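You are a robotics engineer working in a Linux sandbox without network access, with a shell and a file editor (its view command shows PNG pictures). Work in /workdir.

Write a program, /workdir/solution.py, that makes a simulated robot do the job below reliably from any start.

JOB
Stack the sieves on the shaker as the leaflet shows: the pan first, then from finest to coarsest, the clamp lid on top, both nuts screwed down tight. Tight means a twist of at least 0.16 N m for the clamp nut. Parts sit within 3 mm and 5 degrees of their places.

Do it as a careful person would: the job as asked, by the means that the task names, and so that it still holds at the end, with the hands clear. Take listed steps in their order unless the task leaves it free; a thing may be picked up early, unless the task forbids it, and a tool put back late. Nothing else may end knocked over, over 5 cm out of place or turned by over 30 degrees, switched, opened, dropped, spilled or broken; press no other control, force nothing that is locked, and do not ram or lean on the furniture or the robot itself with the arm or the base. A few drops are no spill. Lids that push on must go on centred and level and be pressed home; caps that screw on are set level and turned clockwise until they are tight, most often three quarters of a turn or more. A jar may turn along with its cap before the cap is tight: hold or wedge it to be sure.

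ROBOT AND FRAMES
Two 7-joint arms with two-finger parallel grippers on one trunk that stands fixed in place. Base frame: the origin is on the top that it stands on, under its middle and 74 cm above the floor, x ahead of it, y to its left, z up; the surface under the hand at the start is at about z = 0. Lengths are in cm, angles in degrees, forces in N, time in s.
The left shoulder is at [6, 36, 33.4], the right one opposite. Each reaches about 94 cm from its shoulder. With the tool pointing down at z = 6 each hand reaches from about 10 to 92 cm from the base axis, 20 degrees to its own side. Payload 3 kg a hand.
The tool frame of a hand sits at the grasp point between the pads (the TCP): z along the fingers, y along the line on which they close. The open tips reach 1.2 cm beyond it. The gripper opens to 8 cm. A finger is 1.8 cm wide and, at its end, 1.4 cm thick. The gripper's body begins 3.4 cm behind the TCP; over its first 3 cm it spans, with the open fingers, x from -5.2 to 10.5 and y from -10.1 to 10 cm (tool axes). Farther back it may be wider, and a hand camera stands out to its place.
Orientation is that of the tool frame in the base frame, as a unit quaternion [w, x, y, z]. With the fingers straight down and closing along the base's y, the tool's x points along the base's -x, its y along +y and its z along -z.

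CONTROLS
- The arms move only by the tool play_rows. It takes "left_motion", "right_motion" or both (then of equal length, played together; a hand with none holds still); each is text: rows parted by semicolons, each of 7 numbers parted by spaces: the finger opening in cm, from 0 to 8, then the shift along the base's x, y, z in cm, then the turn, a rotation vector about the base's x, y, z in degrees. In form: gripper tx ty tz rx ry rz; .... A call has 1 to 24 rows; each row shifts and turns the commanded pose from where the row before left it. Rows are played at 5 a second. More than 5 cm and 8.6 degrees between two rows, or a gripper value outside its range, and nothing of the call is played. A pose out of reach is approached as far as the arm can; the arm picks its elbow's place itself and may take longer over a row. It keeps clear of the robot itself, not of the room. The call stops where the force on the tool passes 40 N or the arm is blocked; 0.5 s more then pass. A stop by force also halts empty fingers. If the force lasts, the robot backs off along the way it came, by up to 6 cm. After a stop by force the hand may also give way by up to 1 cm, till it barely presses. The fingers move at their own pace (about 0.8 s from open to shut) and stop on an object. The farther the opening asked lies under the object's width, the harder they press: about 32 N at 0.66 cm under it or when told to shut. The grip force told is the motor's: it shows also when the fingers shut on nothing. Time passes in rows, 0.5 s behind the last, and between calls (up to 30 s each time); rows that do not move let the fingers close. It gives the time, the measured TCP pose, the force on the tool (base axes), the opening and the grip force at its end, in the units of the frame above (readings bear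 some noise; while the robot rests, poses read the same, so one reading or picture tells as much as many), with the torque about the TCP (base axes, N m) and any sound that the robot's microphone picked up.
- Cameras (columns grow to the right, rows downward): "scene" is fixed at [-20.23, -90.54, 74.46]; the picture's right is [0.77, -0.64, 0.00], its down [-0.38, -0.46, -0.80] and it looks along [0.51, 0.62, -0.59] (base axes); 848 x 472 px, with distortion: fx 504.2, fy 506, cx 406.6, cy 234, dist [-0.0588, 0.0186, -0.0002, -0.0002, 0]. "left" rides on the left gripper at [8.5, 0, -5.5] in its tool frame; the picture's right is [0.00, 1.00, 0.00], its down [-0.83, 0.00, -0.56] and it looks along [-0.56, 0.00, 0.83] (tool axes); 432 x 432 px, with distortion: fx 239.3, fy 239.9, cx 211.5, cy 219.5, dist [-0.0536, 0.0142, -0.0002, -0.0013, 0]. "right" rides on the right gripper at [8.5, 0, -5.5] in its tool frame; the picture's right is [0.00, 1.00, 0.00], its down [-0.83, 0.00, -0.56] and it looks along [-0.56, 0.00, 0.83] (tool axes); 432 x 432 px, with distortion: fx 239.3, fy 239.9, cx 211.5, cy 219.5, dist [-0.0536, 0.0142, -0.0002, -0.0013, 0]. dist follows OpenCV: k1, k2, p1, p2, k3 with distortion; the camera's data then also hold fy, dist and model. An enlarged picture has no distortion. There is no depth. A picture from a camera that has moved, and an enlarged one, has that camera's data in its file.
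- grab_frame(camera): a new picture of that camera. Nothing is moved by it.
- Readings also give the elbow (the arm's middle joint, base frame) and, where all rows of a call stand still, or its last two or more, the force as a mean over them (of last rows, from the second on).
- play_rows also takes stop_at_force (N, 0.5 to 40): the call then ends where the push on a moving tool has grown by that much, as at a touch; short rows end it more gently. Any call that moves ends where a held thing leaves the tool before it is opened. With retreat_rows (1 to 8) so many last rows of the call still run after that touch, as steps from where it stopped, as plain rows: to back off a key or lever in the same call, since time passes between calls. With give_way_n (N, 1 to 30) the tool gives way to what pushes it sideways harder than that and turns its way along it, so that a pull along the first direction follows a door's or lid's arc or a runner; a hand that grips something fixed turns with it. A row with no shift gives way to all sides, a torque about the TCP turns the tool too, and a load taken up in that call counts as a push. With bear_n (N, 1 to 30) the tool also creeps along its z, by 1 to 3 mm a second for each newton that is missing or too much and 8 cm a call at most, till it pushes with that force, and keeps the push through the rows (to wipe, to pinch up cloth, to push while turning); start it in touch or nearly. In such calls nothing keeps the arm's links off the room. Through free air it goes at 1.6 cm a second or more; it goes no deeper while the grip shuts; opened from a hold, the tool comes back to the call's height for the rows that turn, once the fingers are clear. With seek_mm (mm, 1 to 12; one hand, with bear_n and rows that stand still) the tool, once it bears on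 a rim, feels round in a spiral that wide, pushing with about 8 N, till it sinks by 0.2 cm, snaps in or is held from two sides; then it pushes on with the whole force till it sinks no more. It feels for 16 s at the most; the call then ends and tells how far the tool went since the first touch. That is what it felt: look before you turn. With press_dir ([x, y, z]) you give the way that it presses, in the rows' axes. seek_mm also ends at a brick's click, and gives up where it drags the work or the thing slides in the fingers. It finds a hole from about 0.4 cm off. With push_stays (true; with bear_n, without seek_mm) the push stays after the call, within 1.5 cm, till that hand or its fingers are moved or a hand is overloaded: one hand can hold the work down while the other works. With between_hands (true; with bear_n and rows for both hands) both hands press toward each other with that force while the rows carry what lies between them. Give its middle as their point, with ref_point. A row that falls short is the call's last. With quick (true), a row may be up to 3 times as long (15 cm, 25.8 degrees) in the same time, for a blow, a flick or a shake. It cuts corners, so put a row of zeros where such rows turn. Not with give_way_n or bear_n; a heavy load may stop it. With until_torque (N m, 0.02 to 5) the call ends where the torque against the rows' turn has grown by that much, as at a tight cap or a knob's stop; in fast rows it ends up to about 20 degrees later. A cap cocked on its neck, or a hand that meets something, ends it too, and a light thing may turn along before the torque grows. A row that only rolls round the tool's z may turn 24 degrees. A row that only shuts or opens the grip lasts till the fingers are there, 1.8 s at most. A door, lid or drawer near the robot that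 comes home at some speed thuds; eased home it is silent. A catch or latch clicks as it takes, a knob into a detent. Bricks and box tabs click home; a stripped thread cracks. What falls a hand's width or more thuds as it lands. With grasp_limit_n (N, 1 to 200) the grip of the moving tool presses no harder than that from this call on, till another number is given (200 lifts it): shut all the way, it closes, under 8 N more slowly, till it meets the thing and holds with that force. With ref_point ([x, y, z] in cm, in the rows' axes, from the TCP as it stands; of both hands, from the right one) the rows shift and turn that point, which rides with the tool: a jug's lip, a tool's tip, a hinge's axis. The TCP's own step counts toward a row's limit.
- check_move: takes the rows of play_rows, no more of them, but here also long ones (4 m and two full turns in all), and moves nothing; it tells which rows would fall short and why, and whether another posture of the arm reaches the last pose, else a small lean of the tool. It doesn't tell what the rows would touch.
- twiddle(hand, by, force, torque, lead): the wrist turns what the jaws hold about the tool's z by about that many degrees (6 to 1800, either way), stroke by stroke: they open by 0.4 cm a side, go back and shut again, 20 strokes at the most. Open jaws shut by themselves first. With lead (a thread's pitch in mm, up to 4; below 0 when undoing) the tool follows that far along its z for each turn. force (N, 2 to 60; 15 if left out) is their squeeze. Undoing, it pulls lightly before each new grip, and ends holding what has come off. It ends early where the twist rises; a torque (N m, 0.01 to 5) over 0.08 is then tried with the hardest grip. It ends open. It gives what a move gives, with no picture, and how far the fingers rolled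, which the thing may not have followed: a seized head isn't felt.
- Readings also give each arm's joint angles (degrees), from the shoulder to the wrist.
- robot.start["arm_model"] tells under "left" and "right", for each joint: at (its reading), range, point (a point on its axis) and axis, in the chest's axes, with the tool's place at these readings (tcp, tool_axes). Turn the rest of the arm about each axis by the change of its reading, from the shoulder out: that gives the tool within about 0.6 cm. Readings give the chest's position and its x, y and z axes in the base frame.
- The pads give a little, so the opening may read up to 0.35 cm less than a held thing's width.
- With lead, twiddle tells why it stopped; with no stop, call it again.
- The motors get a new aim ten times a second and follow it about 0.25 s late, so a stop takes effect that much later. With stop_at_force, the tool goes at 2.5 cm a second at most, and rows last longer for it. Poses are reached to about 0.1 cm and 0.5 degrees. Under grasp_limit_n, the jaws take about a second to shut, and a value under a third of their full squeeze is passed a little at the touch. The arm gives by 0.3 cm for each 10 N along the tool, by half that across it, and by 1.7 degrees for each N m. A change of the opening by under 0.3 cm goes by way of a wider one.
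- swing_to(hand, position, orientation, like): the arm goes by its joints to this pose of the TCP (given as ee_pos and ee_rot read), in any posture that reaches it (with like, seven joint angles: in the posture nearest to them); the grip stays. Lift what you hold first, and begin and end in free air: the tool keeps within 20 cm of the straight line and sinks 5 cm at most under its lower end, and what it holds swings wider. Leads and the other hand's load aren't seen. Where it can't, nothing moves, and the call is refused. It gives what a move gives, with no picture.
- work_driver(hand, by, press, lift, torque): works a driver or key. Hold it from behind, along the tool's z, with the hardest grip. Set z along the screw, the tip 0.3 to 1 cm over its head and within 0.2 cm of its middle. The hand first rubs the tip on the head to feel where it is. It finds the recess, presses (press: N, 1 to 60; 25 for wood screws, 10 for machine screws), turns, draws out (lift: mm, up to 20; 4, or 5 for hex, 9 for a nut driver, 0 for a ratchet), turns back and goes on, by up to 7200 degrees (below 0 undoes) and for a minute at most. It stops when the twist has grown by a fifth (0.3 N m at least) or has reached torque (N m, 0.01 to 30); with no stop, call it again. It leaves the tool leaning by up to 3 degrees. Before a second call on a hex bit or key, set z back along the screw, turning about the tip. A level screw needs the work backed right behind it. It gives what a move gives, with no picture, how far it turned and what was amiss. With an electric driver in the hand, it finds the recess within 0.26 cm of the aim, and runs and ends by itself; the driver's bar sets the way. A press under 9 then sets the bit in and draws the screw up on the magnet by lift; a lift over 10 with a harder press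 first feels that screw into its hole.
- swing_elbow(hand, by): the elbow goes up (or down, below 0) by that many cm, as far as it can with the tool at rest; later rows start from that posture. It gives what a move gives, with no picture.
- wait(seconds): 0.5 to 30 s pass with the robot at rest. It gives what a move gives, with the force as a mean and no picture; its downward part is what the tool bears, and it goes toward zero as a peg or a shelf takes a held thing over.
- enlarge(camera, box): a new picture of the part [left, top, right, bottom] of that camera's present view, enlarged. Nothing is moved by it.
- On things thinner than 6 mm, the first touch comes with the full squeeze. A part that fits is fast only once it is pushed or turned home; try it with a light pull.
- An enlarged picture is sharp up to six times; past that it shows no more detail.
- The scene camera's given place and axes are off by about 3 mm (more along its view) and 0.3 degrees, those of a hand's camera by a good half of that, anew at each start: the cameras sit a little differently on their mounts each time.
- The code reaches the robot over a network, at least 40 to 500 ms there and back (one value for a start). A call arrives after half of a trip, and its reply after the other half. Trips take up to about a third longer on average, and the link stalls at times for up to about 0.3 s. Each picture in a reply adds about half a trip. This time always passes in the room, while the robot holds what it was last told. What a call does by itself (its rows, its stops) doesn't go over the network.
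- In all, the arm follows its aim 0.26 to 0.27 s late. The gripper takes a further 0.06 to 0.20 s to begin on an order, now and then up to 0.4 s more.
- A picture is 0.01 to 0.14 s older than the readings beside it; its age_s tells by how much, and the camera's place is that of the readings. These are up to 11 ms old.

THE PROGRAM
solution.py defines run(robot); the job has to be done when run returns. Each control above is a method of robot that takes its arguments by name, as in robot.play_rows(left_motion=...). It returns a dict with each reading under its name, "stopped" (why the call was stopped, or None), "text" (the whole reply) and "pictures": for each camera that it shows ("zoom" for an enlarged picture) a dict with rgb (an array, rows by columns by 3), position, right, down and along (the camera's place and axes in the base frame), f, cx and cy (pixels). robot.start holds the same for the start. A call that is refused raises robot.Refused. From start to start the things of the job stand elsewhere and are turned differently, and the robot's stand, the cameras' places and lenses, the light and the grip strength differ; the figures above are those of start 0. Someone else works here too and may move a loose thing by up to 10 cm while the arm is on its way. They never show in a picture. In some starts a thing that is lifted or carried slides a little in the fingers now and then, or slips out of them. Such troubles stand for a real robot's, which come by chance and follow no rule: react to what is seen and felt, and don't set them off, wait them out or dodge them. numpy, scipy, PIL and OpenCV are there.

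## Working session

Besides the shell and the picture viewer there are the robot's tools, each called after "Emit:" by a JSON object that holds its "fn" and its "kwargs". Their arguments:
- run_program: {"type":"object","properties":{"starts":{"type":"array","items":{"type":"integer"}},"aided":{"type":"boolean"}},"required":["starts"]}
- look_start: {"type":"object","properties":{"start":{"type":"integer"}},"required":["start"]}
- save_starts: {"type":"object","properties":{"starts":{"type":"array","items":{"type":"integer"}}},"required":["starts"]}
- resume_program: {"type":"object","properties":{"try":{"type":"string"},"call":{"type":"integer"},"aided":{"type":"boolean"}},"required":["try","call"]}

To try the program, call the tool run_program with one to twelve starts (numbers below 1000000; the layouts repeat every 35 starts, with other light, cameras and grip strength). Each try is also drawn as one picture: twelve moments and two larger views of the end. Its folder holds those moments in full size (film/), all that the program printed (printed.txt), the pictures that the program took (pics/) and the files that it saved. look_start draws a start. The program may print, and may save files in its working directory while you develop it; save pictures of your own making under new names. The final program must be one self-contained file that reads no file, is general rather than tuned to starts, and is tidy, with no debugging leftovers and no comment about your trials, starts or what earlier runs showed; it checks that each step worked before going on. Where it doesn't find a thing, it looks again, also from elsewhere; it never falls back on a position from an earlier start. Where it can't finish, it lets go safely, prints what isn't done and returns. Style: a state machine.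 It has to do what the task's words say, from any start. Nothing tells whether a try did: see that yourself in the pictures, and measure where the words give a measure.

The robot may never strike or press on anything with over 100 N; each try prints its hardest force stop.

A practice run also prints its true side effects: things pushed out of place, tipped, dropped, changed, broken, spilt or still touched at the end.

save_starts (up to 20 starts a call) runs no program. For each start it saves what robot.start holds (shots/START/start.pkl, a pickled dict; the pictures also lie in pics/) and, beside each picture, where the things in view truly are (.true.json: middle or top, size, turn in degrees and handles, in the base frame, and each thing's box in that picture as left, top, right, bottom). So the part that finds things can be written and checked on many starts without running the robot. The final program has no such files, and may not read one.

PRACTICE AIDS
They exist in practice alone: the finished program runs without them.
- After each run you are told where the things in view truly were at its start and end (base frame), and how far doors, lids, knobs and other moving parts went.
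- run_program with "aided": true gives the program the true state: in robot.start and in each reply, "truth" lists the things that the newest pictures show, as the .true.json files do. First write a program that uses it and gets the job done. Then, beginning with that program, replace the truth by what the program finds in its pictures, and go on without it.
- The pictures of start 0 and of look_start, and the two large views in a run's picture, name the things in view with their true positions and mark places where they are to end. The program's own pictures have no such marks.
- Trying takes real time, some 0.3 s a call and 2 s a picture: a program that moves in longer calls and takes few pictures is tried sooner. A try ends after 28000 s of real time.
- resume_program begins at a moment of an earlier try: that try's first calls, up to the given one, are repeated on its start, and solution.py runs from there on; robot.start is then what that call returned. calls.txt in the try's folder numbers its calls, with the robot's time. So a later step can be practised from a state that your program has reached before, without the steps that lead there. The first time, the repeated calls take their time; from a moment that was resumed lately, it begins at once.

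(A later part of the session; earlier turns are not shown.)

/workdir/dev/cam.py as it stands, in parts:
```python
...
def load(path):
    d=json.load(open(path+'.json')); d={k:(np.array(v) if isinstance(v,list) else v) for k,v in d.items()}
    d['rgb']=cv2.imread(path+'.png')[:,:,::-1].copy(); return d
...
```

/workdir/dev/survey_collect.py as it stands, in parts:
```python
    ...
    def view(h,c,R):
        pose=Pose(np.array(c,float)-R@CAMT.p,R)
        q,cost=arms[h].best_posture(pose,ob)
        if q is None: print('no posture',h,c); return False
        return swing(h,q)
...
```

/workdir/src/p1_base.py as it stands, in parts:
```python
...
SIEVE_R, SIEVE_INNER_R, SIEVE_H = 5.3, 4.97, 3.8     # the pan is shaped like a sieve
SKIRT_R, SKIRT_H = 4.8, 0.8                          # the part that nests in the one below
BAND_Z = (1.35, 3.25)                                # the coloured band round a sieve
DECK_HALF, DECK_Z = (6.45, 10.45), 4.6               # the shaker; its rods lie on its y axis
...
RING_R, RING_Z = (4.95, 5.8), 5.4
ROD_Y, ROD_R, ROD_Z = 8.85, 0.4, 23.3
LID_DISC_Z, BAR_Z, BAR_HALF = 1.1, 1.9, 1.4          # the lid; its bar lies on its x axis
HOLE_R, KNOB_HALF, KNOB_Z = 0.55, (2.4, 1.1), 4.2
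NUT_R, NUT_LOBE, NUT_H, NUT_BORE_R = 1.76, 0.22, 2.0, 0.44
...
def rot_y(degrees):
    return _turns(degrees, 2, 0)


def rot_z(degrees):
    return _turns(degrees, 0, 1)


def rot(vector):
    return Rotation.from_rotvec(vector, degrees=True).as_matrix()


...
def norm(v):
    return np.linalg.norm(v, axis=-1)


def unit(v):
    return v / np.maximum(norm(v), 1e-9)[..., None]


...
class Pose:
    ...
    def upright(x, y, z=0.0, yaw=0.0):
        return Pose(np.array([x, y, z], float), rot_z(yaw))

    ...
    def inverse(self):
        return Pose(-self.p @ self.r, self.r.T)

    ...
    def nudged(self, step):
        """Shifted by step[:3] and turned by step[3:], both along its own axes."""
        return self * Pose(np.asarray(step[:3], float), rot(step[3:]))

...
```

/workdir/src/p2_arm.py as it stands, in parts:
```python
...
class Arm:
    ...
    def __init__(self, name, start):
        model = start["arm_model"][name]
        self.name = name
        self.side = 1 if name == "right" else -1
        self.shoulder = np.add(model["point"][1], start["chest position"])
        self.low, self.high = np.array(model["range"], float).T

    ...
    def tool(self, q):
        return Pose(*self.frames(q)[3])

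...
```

View /workdir/v.png

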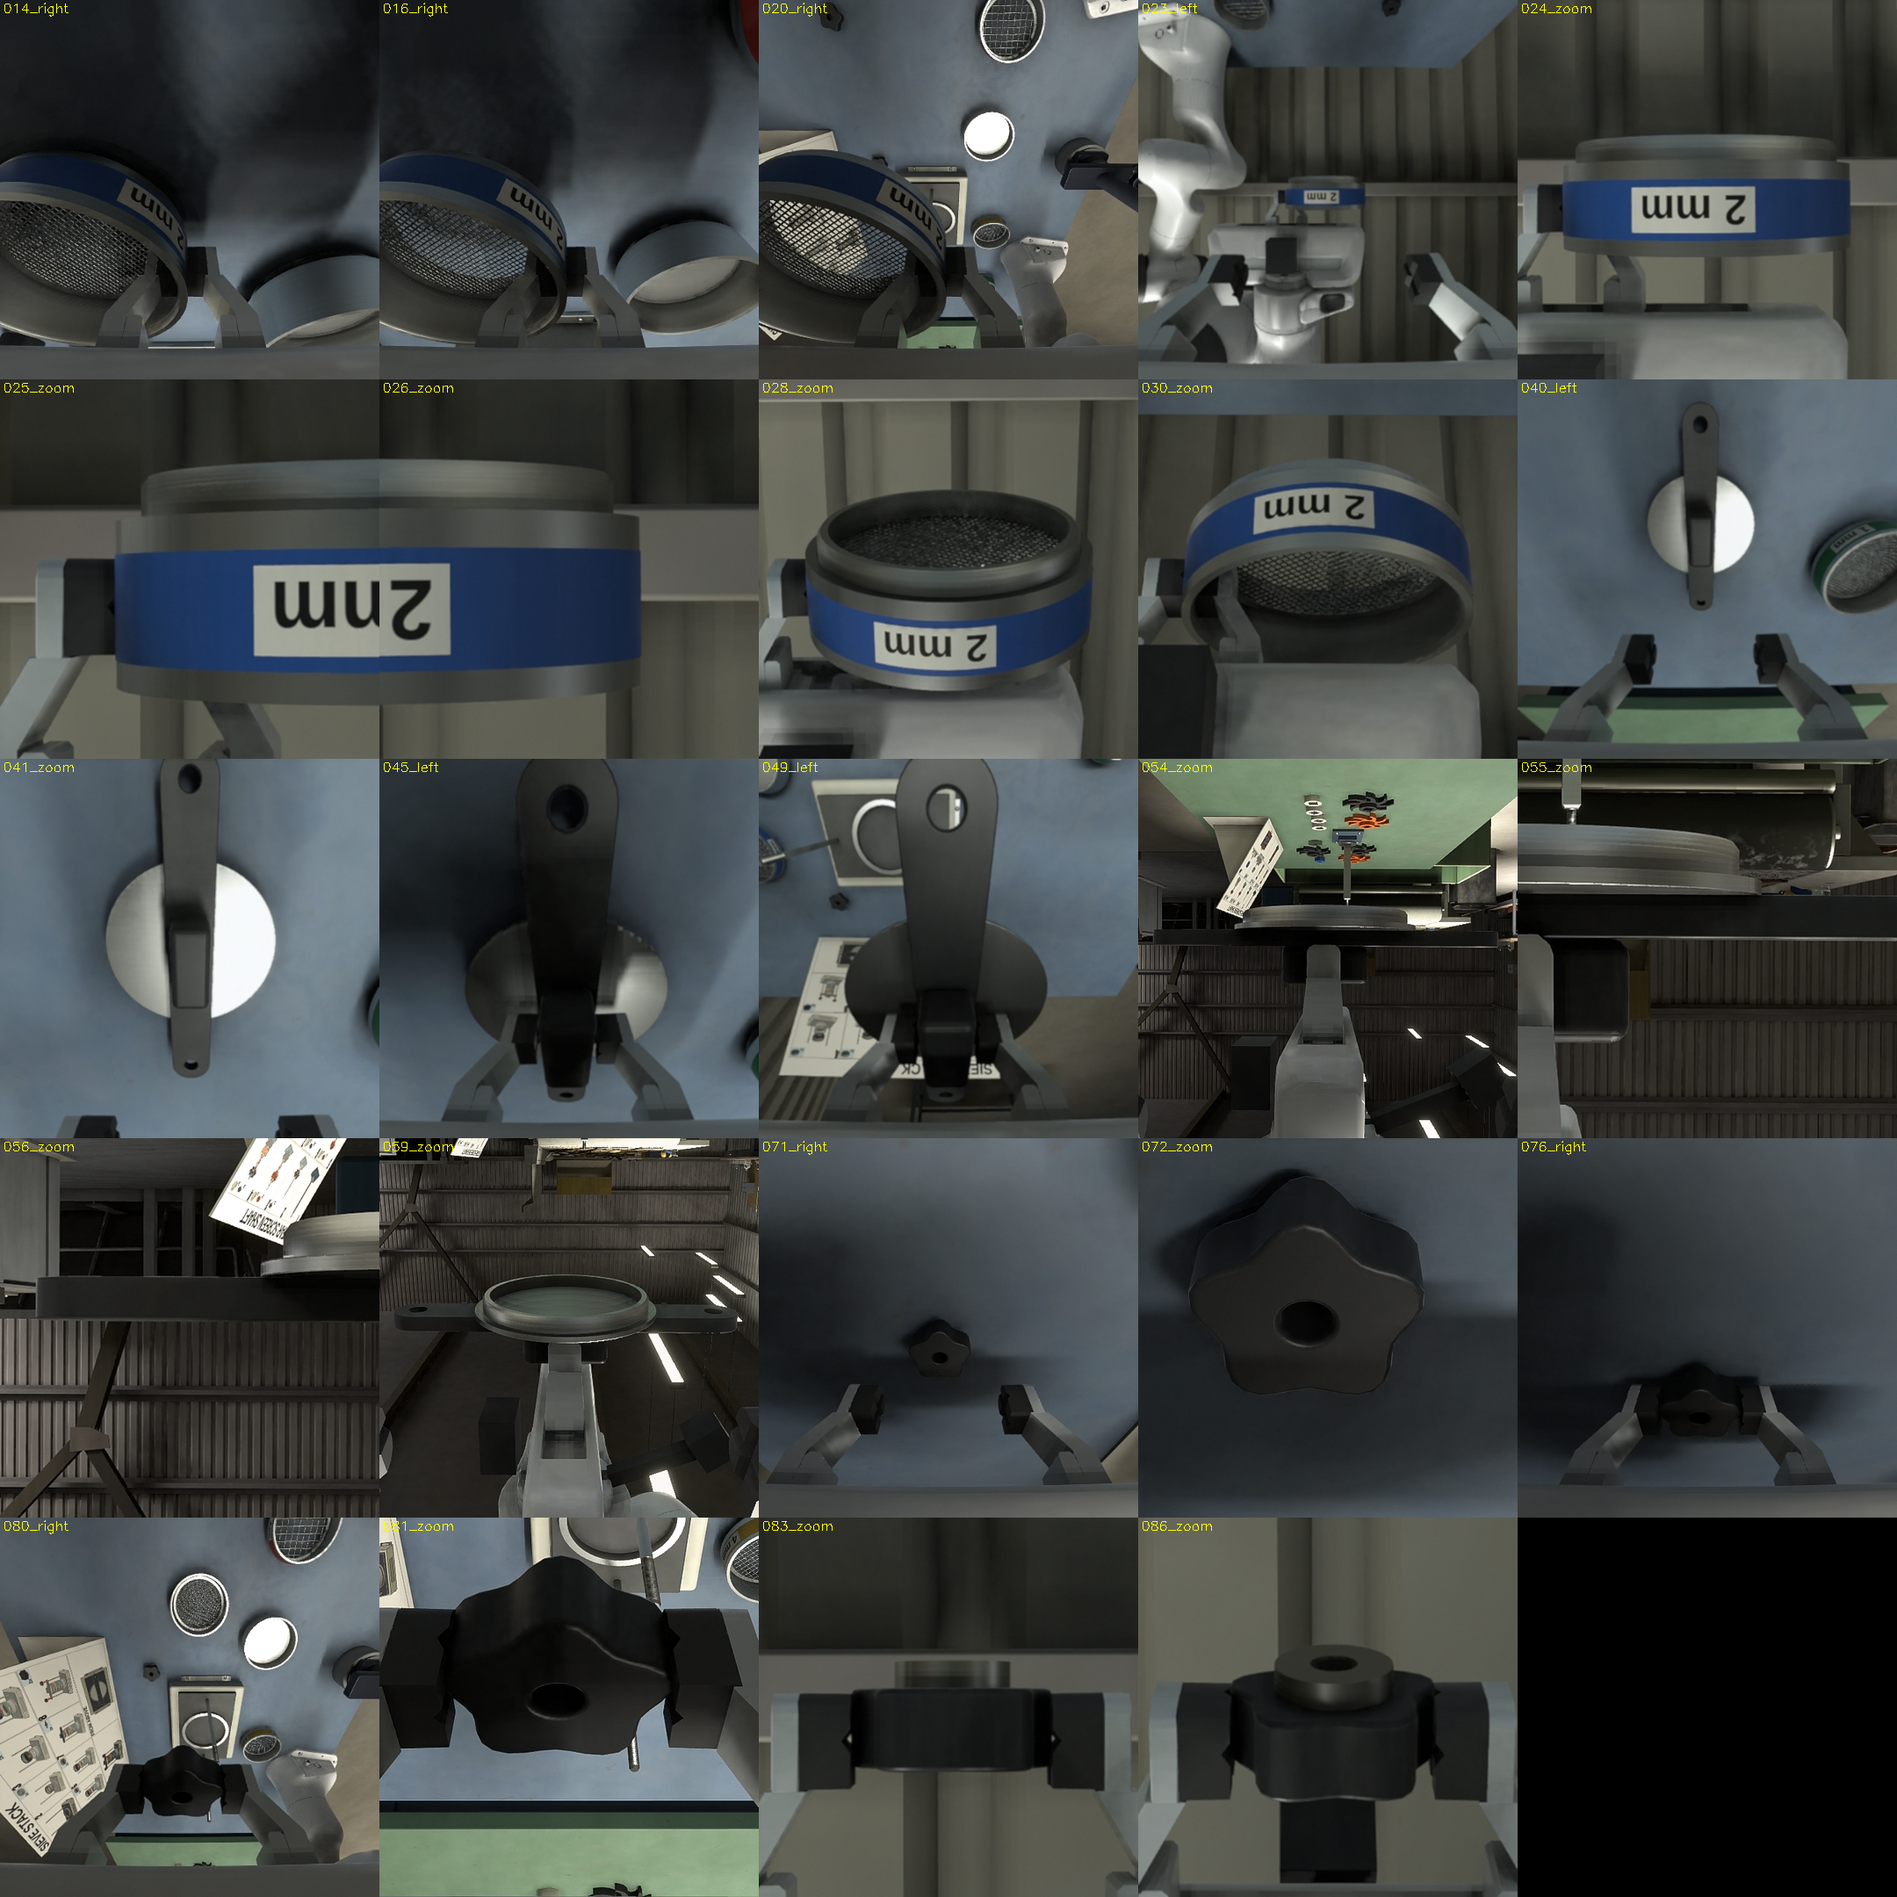

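```bash
cd /workdir && cat > src/p3_vision.py <<'E'


# ---------------------------------------------------------------- edge models of the things
def loop(radius, z, count=48, centre=(0.0, 0.0), lobe=0.0):
    """Points and tangents of a level circle, or with lobe of a five-pointed star."""
    a = np.linspace(0, 2 * np.pi, count, endpoint=False)
    r = radius + lobe * np.cos(5 * a)
    points = np.stack([centre[0] + r * np.cos(a), centre[1] + r * np.sin(a), z + 0 * a], 1)
    return np.hstack([points, unit(np.roll(points, -1, 0) - np.roll(points, 1, 0))])


def line(a, b, count):
    return np.hstack([np.linspace(a, b, count), np.tile(unit(np.subtract(b, a)), (count, 1))])


def rectangle(half, z, corner, count):
    x, y = half
    return np.vstack([edge for s in (1, -1) for edge in (
        line((s * x, corner - y, z), (s * x, y - corner, z), count),
        line((corner - x, s * y, z), (x - corner, s * y, z), count))])


def within(value, low, high):
    return (value > low + 0.04) & (value < high - 0.04)


@dataclass
class Shape:
    edges: np.ndarray       # rows of a point and the edge's direction there
    solid: object           # tells which points (x, y, z) lie inside the thing
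    posts: list             # upright cylinders (x, y, radius, bottom, top), seen by their sides
    size: float             # the radius of a ball round it
    middle: float           # the height of that ball's centre

    def seen(self, pose, picture):
        """The edges that the picture can show, as points and directions in the base frame."""
        eye = pose.inverse()(picture.camera.p)
        edges = [self.edges]
        for x, y, radius, bottom, top in self.posts:
            towards = complex(eye[0] - x, eye[1] - y)
            for side in (1, -1) if abs(towards) > 2 * radius else ():
                angle = np.angle(towards) + side * np.arccos(radius / abs(towards))
                at = (x + radius * np.cos(angle), y + radius * np.sin(angle))
                edges.append(line((*at, bottom), (*at, top), 2 + int(top - bottom)))
        points, tangents = np.hsplit(np.vstack(edges), 2)
        rays = points + np.arange(0.1, 9, 0.14)[:, None, None] * unit(eye - points)
        keep = ~self.solid(*np.moveaxis(rays, -1, 0)).any(0) & picture.shows(pose(points))
        return pose(points[keep]), tangents[keep] @ pose.r.T


def sieve_solid(x, y, z):
    r = np.hypot(x, y)
    return (within(r, SIEVE_INNER_R, SIEVE_R) & within(z, SKIRT_H, SIEVE_H)
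            | (r < SKIRT_R) & within(z, 0, SKIRT_H))


def lid_solid(x, y, z):
    return ((np.hypot(x, y) < SIEVE_R - 0.04) & within(z, SKIRT_H, LID_DISC_Z)
            | (abs(x) < ROD_Y - 1) & (abs(y) < BAR_HALF - 0.04) & within(z, LID_DISC_Z, BAR_Z)
            | (abs(x) < KNOB_HALF[0]) & (abs(y) < KNOB_HALF[1]) & within(z, BAR_Z, KNOB_Z - 0.2))


def nut_solid(x, y, z):
    r = NUT_R + NUT_LOBE * np.cos(5 * np.arctan2(y, x))
    return (np.hypot(x, y) < r - 0.06) & within(z, NUT_COLLAR_H, NUT_H)


def shaker_solid(x, y, z):
    return ((abs(x) < DECK_HALF[0] - 0.2) & (abs(y) < DECK_HALF[1] - 0.2) & (z < DECK_Z - 0.04)
            | within(np.hypot(x, y), *RING_R) & (z < RING_Z - 0.04))


def bar_end(side):
    arc = loop(BAR_HALF, BAR_Z, 20, (side * BAR_END, 0))
    return np.vstack([arc[side * arc[:, 0] > BAR_END], loop(HOLE_R, BAR_Z, 16, (side * ROD_Y, 0)),
                      line((-BAR_END, side * BAR_HALF, BAR_Z), (BAR_END, side * BAR_HALF, BAR_Z), 24)])


RIMS = [loop(SIEVE_R, SIEVE_H), loop(SIEVE_INNER_R, SIEVE_H)]
PAN = Shape(np.vstack(RIMS + [loop(SIEVE_R, SKIRT_H)]), sieve_solid,
            [(0, 0, SIEVE_R, SKIRT_H + 0.3, SIEVE_H - 0.3)], 6.2, 2.3)
SIEVE = Shape(np.vstack([PAN.edges] + [loop(SIEVE_R, z) for z in BAND_Z]), sieve_solid,
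              PAN.posts, 6.2, 2.3)
LID = Shape(np.vstack([loop(SIEVE_R, LID_DISC_Z), bar_end(1), bar_end(-1)]), lid_solid, [], 10.8, 2)
NUT = Shape(np.vstack([loop(NUT_R, z, 50, lobe=NUT_LOBE) for z in (NUT_COLLAR_H, NUT_H)]
                      + [loop(NUT_BORE_R, NUT_H, 20)]), nut_solid, [], 2.5, 1.2)
SHAKER = Shape(np.vstack([loop(r, RING_Z) for r in RING_R] + [rectangle(DECK_HALF, DECK_Z, 0.6, 16)]),
               shaker_solid, [(0, y, ROD_R, 7.0, ROD_Z - 0.5) for y in (ROD_Y, -ROD_Y)], 13.5, 5)


# ---------------------------------------------------------------- pictures
CAMERA = Pose(np.array([8.5, 0, -5.5]), rot_y(-34.27) @ rot_z(90))    # in the tool's frame


def edge_field(image):
    """Per pixel, the edge's direction as a doubled angle; its size is near 1 on clear edges."""
    smooth = cv2.GaussianBlur(image, (0, 0), 0.6)
    g = cv2.Scharr(smooth, -1, 1, 0, scale=1 / 32) + 1j * cv2.Scharr(smooth, -1, 0, 1, scale=1 / 32)
    power = (abs(g) ** 2).sum(-1)
    return ((g * g).sum(-1) / (power + 8 * np.median(power) + 0.002)).astype(np.complex64)


def blur(values, sigma):
    return (cv2.GaussianBlur(values.real.copy(), (0, 0), sigma)
            + 1j * cv2.GaussianBlur(values.imag.copy(), (0, 0), sigma))


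def sample(image, pixels):
    return cv2.remap(image, pixels.astype(np.float32), None, cv2.INTER_LINEAR)


class Picture:
    """A hand camera's picture, freed of distortion, with the gripper masked out."""

    def __init__(self, data, mount, opening):
        self.f, self.centre = data["f"], np.array([data["cx"], data["cy"]])
        self.image = np.sqrt(data["rgb"].astype(np.float32) + 4)
        if "dist" in data:
            lens, ideal = (np.array([[self.f, 0, data["cx"]], [0, fy, data["cy"]], [0, 0, 1]])
                           for fy in (data["fy"], self.f))
            self.image = cv2.undistort(self.image, lens, np.array(data["dist"]), None, ideal)
        self.given = Pose(np.array(data["position"]),
                          Rotation.from_matrix(np.transpose([data["right"], data["down"],
                                                             data["along"]])).as_matrix())
        self.camera = self.given.nudged(mount)
        self.tool = self.given * CAMERA.inverse()
        self.free = np.pad(np.ones(np.subtract(self.image.shape[:2], 4), np.uint8), 2)
        blocks = [[(x, y, z) for x in (-3, 2.5) for y in (-10, 10) for z in (-3.3, -4)]]
        for side in (1, -1):
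            blocks.append([(x, side * (opening / 2 + y), z) for x in (-1.1, 1.1) for y, z in
                           ((-0.1, 1.4), (1.5, 1.4), (-0.1, -1.2), (0.5, -3.4), (3.9, -3.4))])
        for block in blocks:
            outline = cv2.convexHull(self.project(self.tool(block)).astype(np.int32))
            cv2.fillConvexPoly(self.free, outline, 0)
        self.fields = {}

    def project(self, points):
        v = self.camera.inverse()(points)
        return self.centre + self.f * v[..., :2] / np.maximum(v[..., 2:], 0.5)

    def lookup(self, values, pixels):
        u, v = np.moveaxis(np.rint(pixels).astype(int), -1, 0)
        return values[v.clip(0, values.shape[0] - 1), u.clip(0, values.shape[1] - 1)]

    def shows(self, points):
        return self.lookup(self.free, self.project(points)) > 0

    def scale(self, points):
        """Pixels to a cm at these points."""
        return self.f / np.maximum(self.camera.inverse()(points)[..., 2], 0.5)

    def field(self, sigma):
        level = max(0, round(2 * np.log2(sigma / 0.5)))
        if level not in self.fields:
            self.fields[level] = blur(edge_field(self.image) * self.free, 0.5 * 2 ** (level / 2))
        return self.fields[level]

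    def normals(self, points, tangents):
        """Where edges lie in the picture, and their normals there."""
        pixels = self.project(points)
        along = unit(self.project(points + 0.02 * tangents) - pixels)
        return pixels, along[..., ::-1] * [1, -1]

    def agreement(self, points, tangents, sigma=0.5):
        """How well edges (..., n, 3) lie on the picture's edges: about 1 if they all do."""
        pixels, normals = self.normals(points, tangents)
        expected = (normals[..., 0] - 1j * normals[..., 1]) ** 2
        return (self.lookup(self.field(sigma), pixels) * expected).real.mean(-1)

    def edge_offsets(self, pixels, normals, reach):
        """For each pixel, how far along its normal the likeliest edge lies, and how clear it is."""
        steps = np.arange(-np.ceil(2 * reach) - 2, np.ceil(2 * reach) + 2.1) / 2
        spots = pixels[:, None] + steps[:, None] * normals[:, None]
        aside = normals[:, None, ::-1] * [1, -1]
        profile = np.mean([sample(self.image, spots + s * aside) for s in (-1, 0, 1)], 0)
        slope = norm(profile[:, 2:] - profile[:, :-2])
        left, here, right = slope[:, :-2], slope[:, 1:-1], slope[:, 2:]
        clear = here / (here + 0.25) * (here >= left) * (here > right)
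        best = np.arange(len(pixels)), np.argmax(clear * np.exp(-(steps[2:-2] / reach) ** 2), 1)
        fraction = (right - left)[best] / np.maximum(2 * (2 * here - left - right)[best], 1e-6)
        return steps[2:-2][best[1]] + fraction.clip(-0.5, 0.5) / 2, clear[best]

    def plan(self, xs, ys, z):
        """The picture laid on a level plane (rows along x), and where that plane is in view."""
        points = np.stack(np.broadcast_arrays(xs[:, None], ys, z), -1)
        return sample(self.image, self.project(points)), self.shows(points)


# ---------------------------------------------------------------- fitting the models
ON_TABLE = np.array([2.0, 2.0, 0.2, 0.3, 0.3, 20.0])      # how far a pose may be from its guess


def score(shape, pose, picture):
    points, tangents = shape.seen(pose, picture)
    if len(points) < 20:
        return 0.0
    return picture.agreement(points, tangents, 0.015 * picture.scale(pose.p))


def search(shape, pose, picture, spread, pivot=None):
    """The pose near the given one that agrees best with the picture, by ever finer sampling.

    The spread tells how far to look in each of the six ways, along the axes of the pivot."""
    random = np.random.default_rng(0)
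    pivot = pivot or pose
    held = pivot.inverse() * pose
    for shrink in (1, 0.5, 0.22, 0.1):
        points, tangents = shape.seen(pivot * held, picture)
        if len(points) < 20:
            break
        steps = random.uniform(-1, 1, (1500 if shrink == 1 else 500, 6)) * spread * shrink
        steps[0] = 0
        axes = np.swapaxes(pivot.r @ rot(steps[:, 3:]), 1, 2)
        moved = pivot.inverse()(points) @ axes + pivot(steps[:, None, :3])
        sigma = 0.16 * shrink * max(spread[:3]) * np.median(picture.scale(points))
        pivot = pivot.nudged(steps[picture.agreement(moved, tangents @ (pivot.r.T @ axes), sigma).argmax()])
    return pivot * held


def edge_equations(shape, pose, picture, reach, pivot):
    """Edge offsets in units of their noise, their weights, and how they change with a step of
    the thing (about the pivot) and with a step of the camera."""
    points, tangents = shape.seen(pose, picture)
    if len(points) < 8:
        return np.zeros(0), np.zeros(0), np.zeros((0, 12))
    pixels, normals = picture.normals(points, tangents)
    scale = picture.scale(points)
    offsets, clear = picture.edge_offsets(pixels, normals, max(1.5, reach * np.median(scale)))
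    depthwise = -((pixels - picture.centre) * normals).sum(1, keepdims=True) / picture.f
    pull = scale[:, None] * np.hstack([normals, depthwise]) @ picture.camera.r.T
    slopes = [sign * np.hstack([pull @ frame.r, np.radians(np.cross(points - frame.p, pull) @ frame.r)])
              for sign, frame in ((1, pivot), (-1, picture.camera))]
    noise = np.hypot(0.4, 0.012 * scale)
    return offsets / noise, clear ** 2, np.hstack(slopes) / noise[:, None]


def refine(shape, pose, pictures, spread, pivot=None, mount=None):
    """Least-squares fit of a pose to the edges in the pictures.  With mount (the camera's
    offset, changed in place) that offset is fitted too; this needs views from several sides."""
    pivot = pivot or pose
    held, total = pivot.inverse() * pose, np.zeros(12)
    prior = np.diag(1 / np.concatenate([spread, MOUNT_SPREAD if mount is not None else [1e-6] * 6]) ** 2)
    for reach in (0.2, 0.12, 0.07, 0.05) if mount is None else (0.35, 0.25, 0.15, 0.1, 0.06, 0.05):
        offsets, weights, slopes = map(np.concatenate, zip(*(
            edge_equations(shape, pivot * held, picture, reach, pivot) for picture in pictures)))
        step = np.zeros(12)
        for softness in (100 * reach, 40 * reach, 20 * reach, 20 * reach):
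            weighted = slopes.T * 0.25 * weights / (1 + ((offsets - slopes @ step) / softness) ** 2) ** 2
            step = np.linalg.solve(weighted @ slopes + prior, weighted @ offsets - prior @ total)
        pivot, total = pivot.nudged(step[:6]), total + step
        if mount is not None:
            mount += step[6:]
            for picture in pictures:
                picture.camera = picture.given.nudged(mount)
    return pivot * held


MOUNT_SPREAD = np.array([0.2, 0.2, 0.2, 0.25, 0.25, 0.25])
E
sed -i 's/^NUT_R, NUT_LOBE, NUT_H, NUT_BORE_R = .*/NUT_R, NUT_LOBE, NUT_H, NUT_BORE_R = 1.76, 0.22, 2.0, 0.44\nNUT_COLLAR_H, BAR_END = 0.5, 8.8/' src/p1_base.py
cat > dev/vlib.py <<'E'
import json,glob,os,sys,time
exec(''.join(open('/workdir/src/'+f).read() for f in ('p1_base.py','p2_arm.py','p3_vision.py')))
def raw(path):
    if path.endswith('.png'): path=path[:-4]
    d=json.load(open(path+'.json')); d['rgb']=cv2.imread(path+'.png')[:,:,::-1].copy(); return d
def pic(path,mount=np.zeros(6),opening=8.0):
    p=Picture(raw(path),mount,opening); p.name=path; return p
def draw(p,items,k=2,gain=1.0,mask=True,label=''):
    im=np.clip(((p.image**2-4)/255).clip(0,1)**(1/gain)*255,0,255).astype(np.uint8)[:,:,::-1].copy()
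    im=cv2.resize(im,None,fx=k,fy=k,interpolation=cv2.INTER_CUBIC)
    if mask:
        cs,_=cv2.findContours(cv2.resize(p.free,None,fx=k,fy=k,interpolation=cv2.INTER_NEAREST),cv2.RETR_LIST,cv2.CHAIN_APPROX_SIMPLE); cv2.drawContours(im,cs,-1,(255,0,255),1)
    for shape,pose in items:
        pts,_=shape.seen(pose,p)
        for u in p.project(pts): cv2.circle(im,tuple(np.rint(((u+.5)*k-.5)*16).astype(int).tolist()),16,(0,255,0),-1,cv2.LINE_AA,4)
    cv2.putText(im,label,(3,14),0,.5,(0,255,255),1)
    return im
def sheet(ims,cols,out='/workdir/v.png'):
    ims=list(ims)
    while len(ims)%cols: ims.append(ims[0]*0)
    cv2.imwrite(out,np.vstack([np.hstack(ims[i:i+cols]) for i in range(0,len(ims),cols)]))
E
cat > dev/t1.py <<'E'
exec(open('/workdir/dev/vlib.py').read())
print(CAMERA.r.T.round(4))
ims=[]
for f in sorted(glob.glob('runs/005_start1/pics/*.png')):
    if 'scene' in f: continue
    p=pic(f); print(f,p.camera.p.round(1),p.camera.r[:,2].round(2),p.f)
    ims.append(draw(p,[(SHAKER,Pose.upright(35.05,14.85))],1,label=os.path.basename(f)))
sheet(ims,5)
E
python dev/t1.py
```

```text
[[ 0.      1.      0.    ]
 [-0.8264  0.     -0.5631]
 [-0.5631  0.      0.8264]]
runs/005_start1/pics/000_left.png [44.8  9.6 47.9] [ 0.56  0.   -0.83] 239.3
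runs/005_start1/pics/000_right.png [ 37.  -30.   45.1] [ 0.56  0.   -0.83] 239.3
runs/005_start1/pics/004_right.png [21.8  0.2 44.7] [ 0.23  0.23 -0.94] 239.3
runs/005_start1/pics/005_zoom.png [21.8  0.2 44.7] [ 0.23  0.23 -0.94] 515.7
runs/005_start1/pics/007_right.png [33.   9.8 50.2] [ 0.    0.08 -1.  ] 239.3
runs/005_start1/pics/008_zoom.png [33.   9.8 50.2] [ 0.    0.08 -1.  ] 538.9
runs/005_start1/pics/011_right.png [33.  17.2 45. ] [ 0. -0. -1.] 239.3
runs/005_start1/pics/012_zoom.png [33.  17.1 45. ] [ 0. -0. -1.] 464.4
runs/005_start1/pics/014_right.png [14.8 16.9 42.3] [ 0.41  0.   -0.91] 239.3
runs/005_start1/pics/015_zoom.png [14.8 16.9 42.3] [ 0.41  0.   -0.91] 485.7
runs/005_start1/pics/018_right.png [ 40.1 -15.2  21.8] [-0.15  0.85 -0.51] 239.3
runs/005_start1/pics/019_zoom.png [ 40.1 -15.2  21.8] [-0.15  0.85 -0.51] 449.2
runs/005_start1/pics/024_right.png [ 37.1 -12.   50.4] [ 0.    0.99 -0.11] 239.3
runs/005_start1/pics/025_zoom.png [ 37.1 -12.   50.4] [ 0.    0.99 -0.11] 456.0
runs/005_start1/pics/028_right.png [ 37.1 -12.   50.4] [-0.    0.99 -0.11] 239.3
runs/005_start1/pics/029_zoom.png [ 37.1 -12.   50.4] [-0.    0.99 -0.11] 455.4
runs/005_start1/pics/031_zoom.png [ 37.1 -12.   50.4] [-0.    0.99 -0.11] 455.4
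runs/005_start1/pics/032_left.png [40.  33.1 47.5] [ 0.   -0.56 -0.83] 239.3
runs/005_start1/pics/034_left.png [40.  33.1 47.5] [ 0.   -0.56 -0.83] 239.3
runs/005_start1/pics/035_zoom.png [40.  33.1 47.5] [ 0.   -0.56 -0.83] 652.9
```

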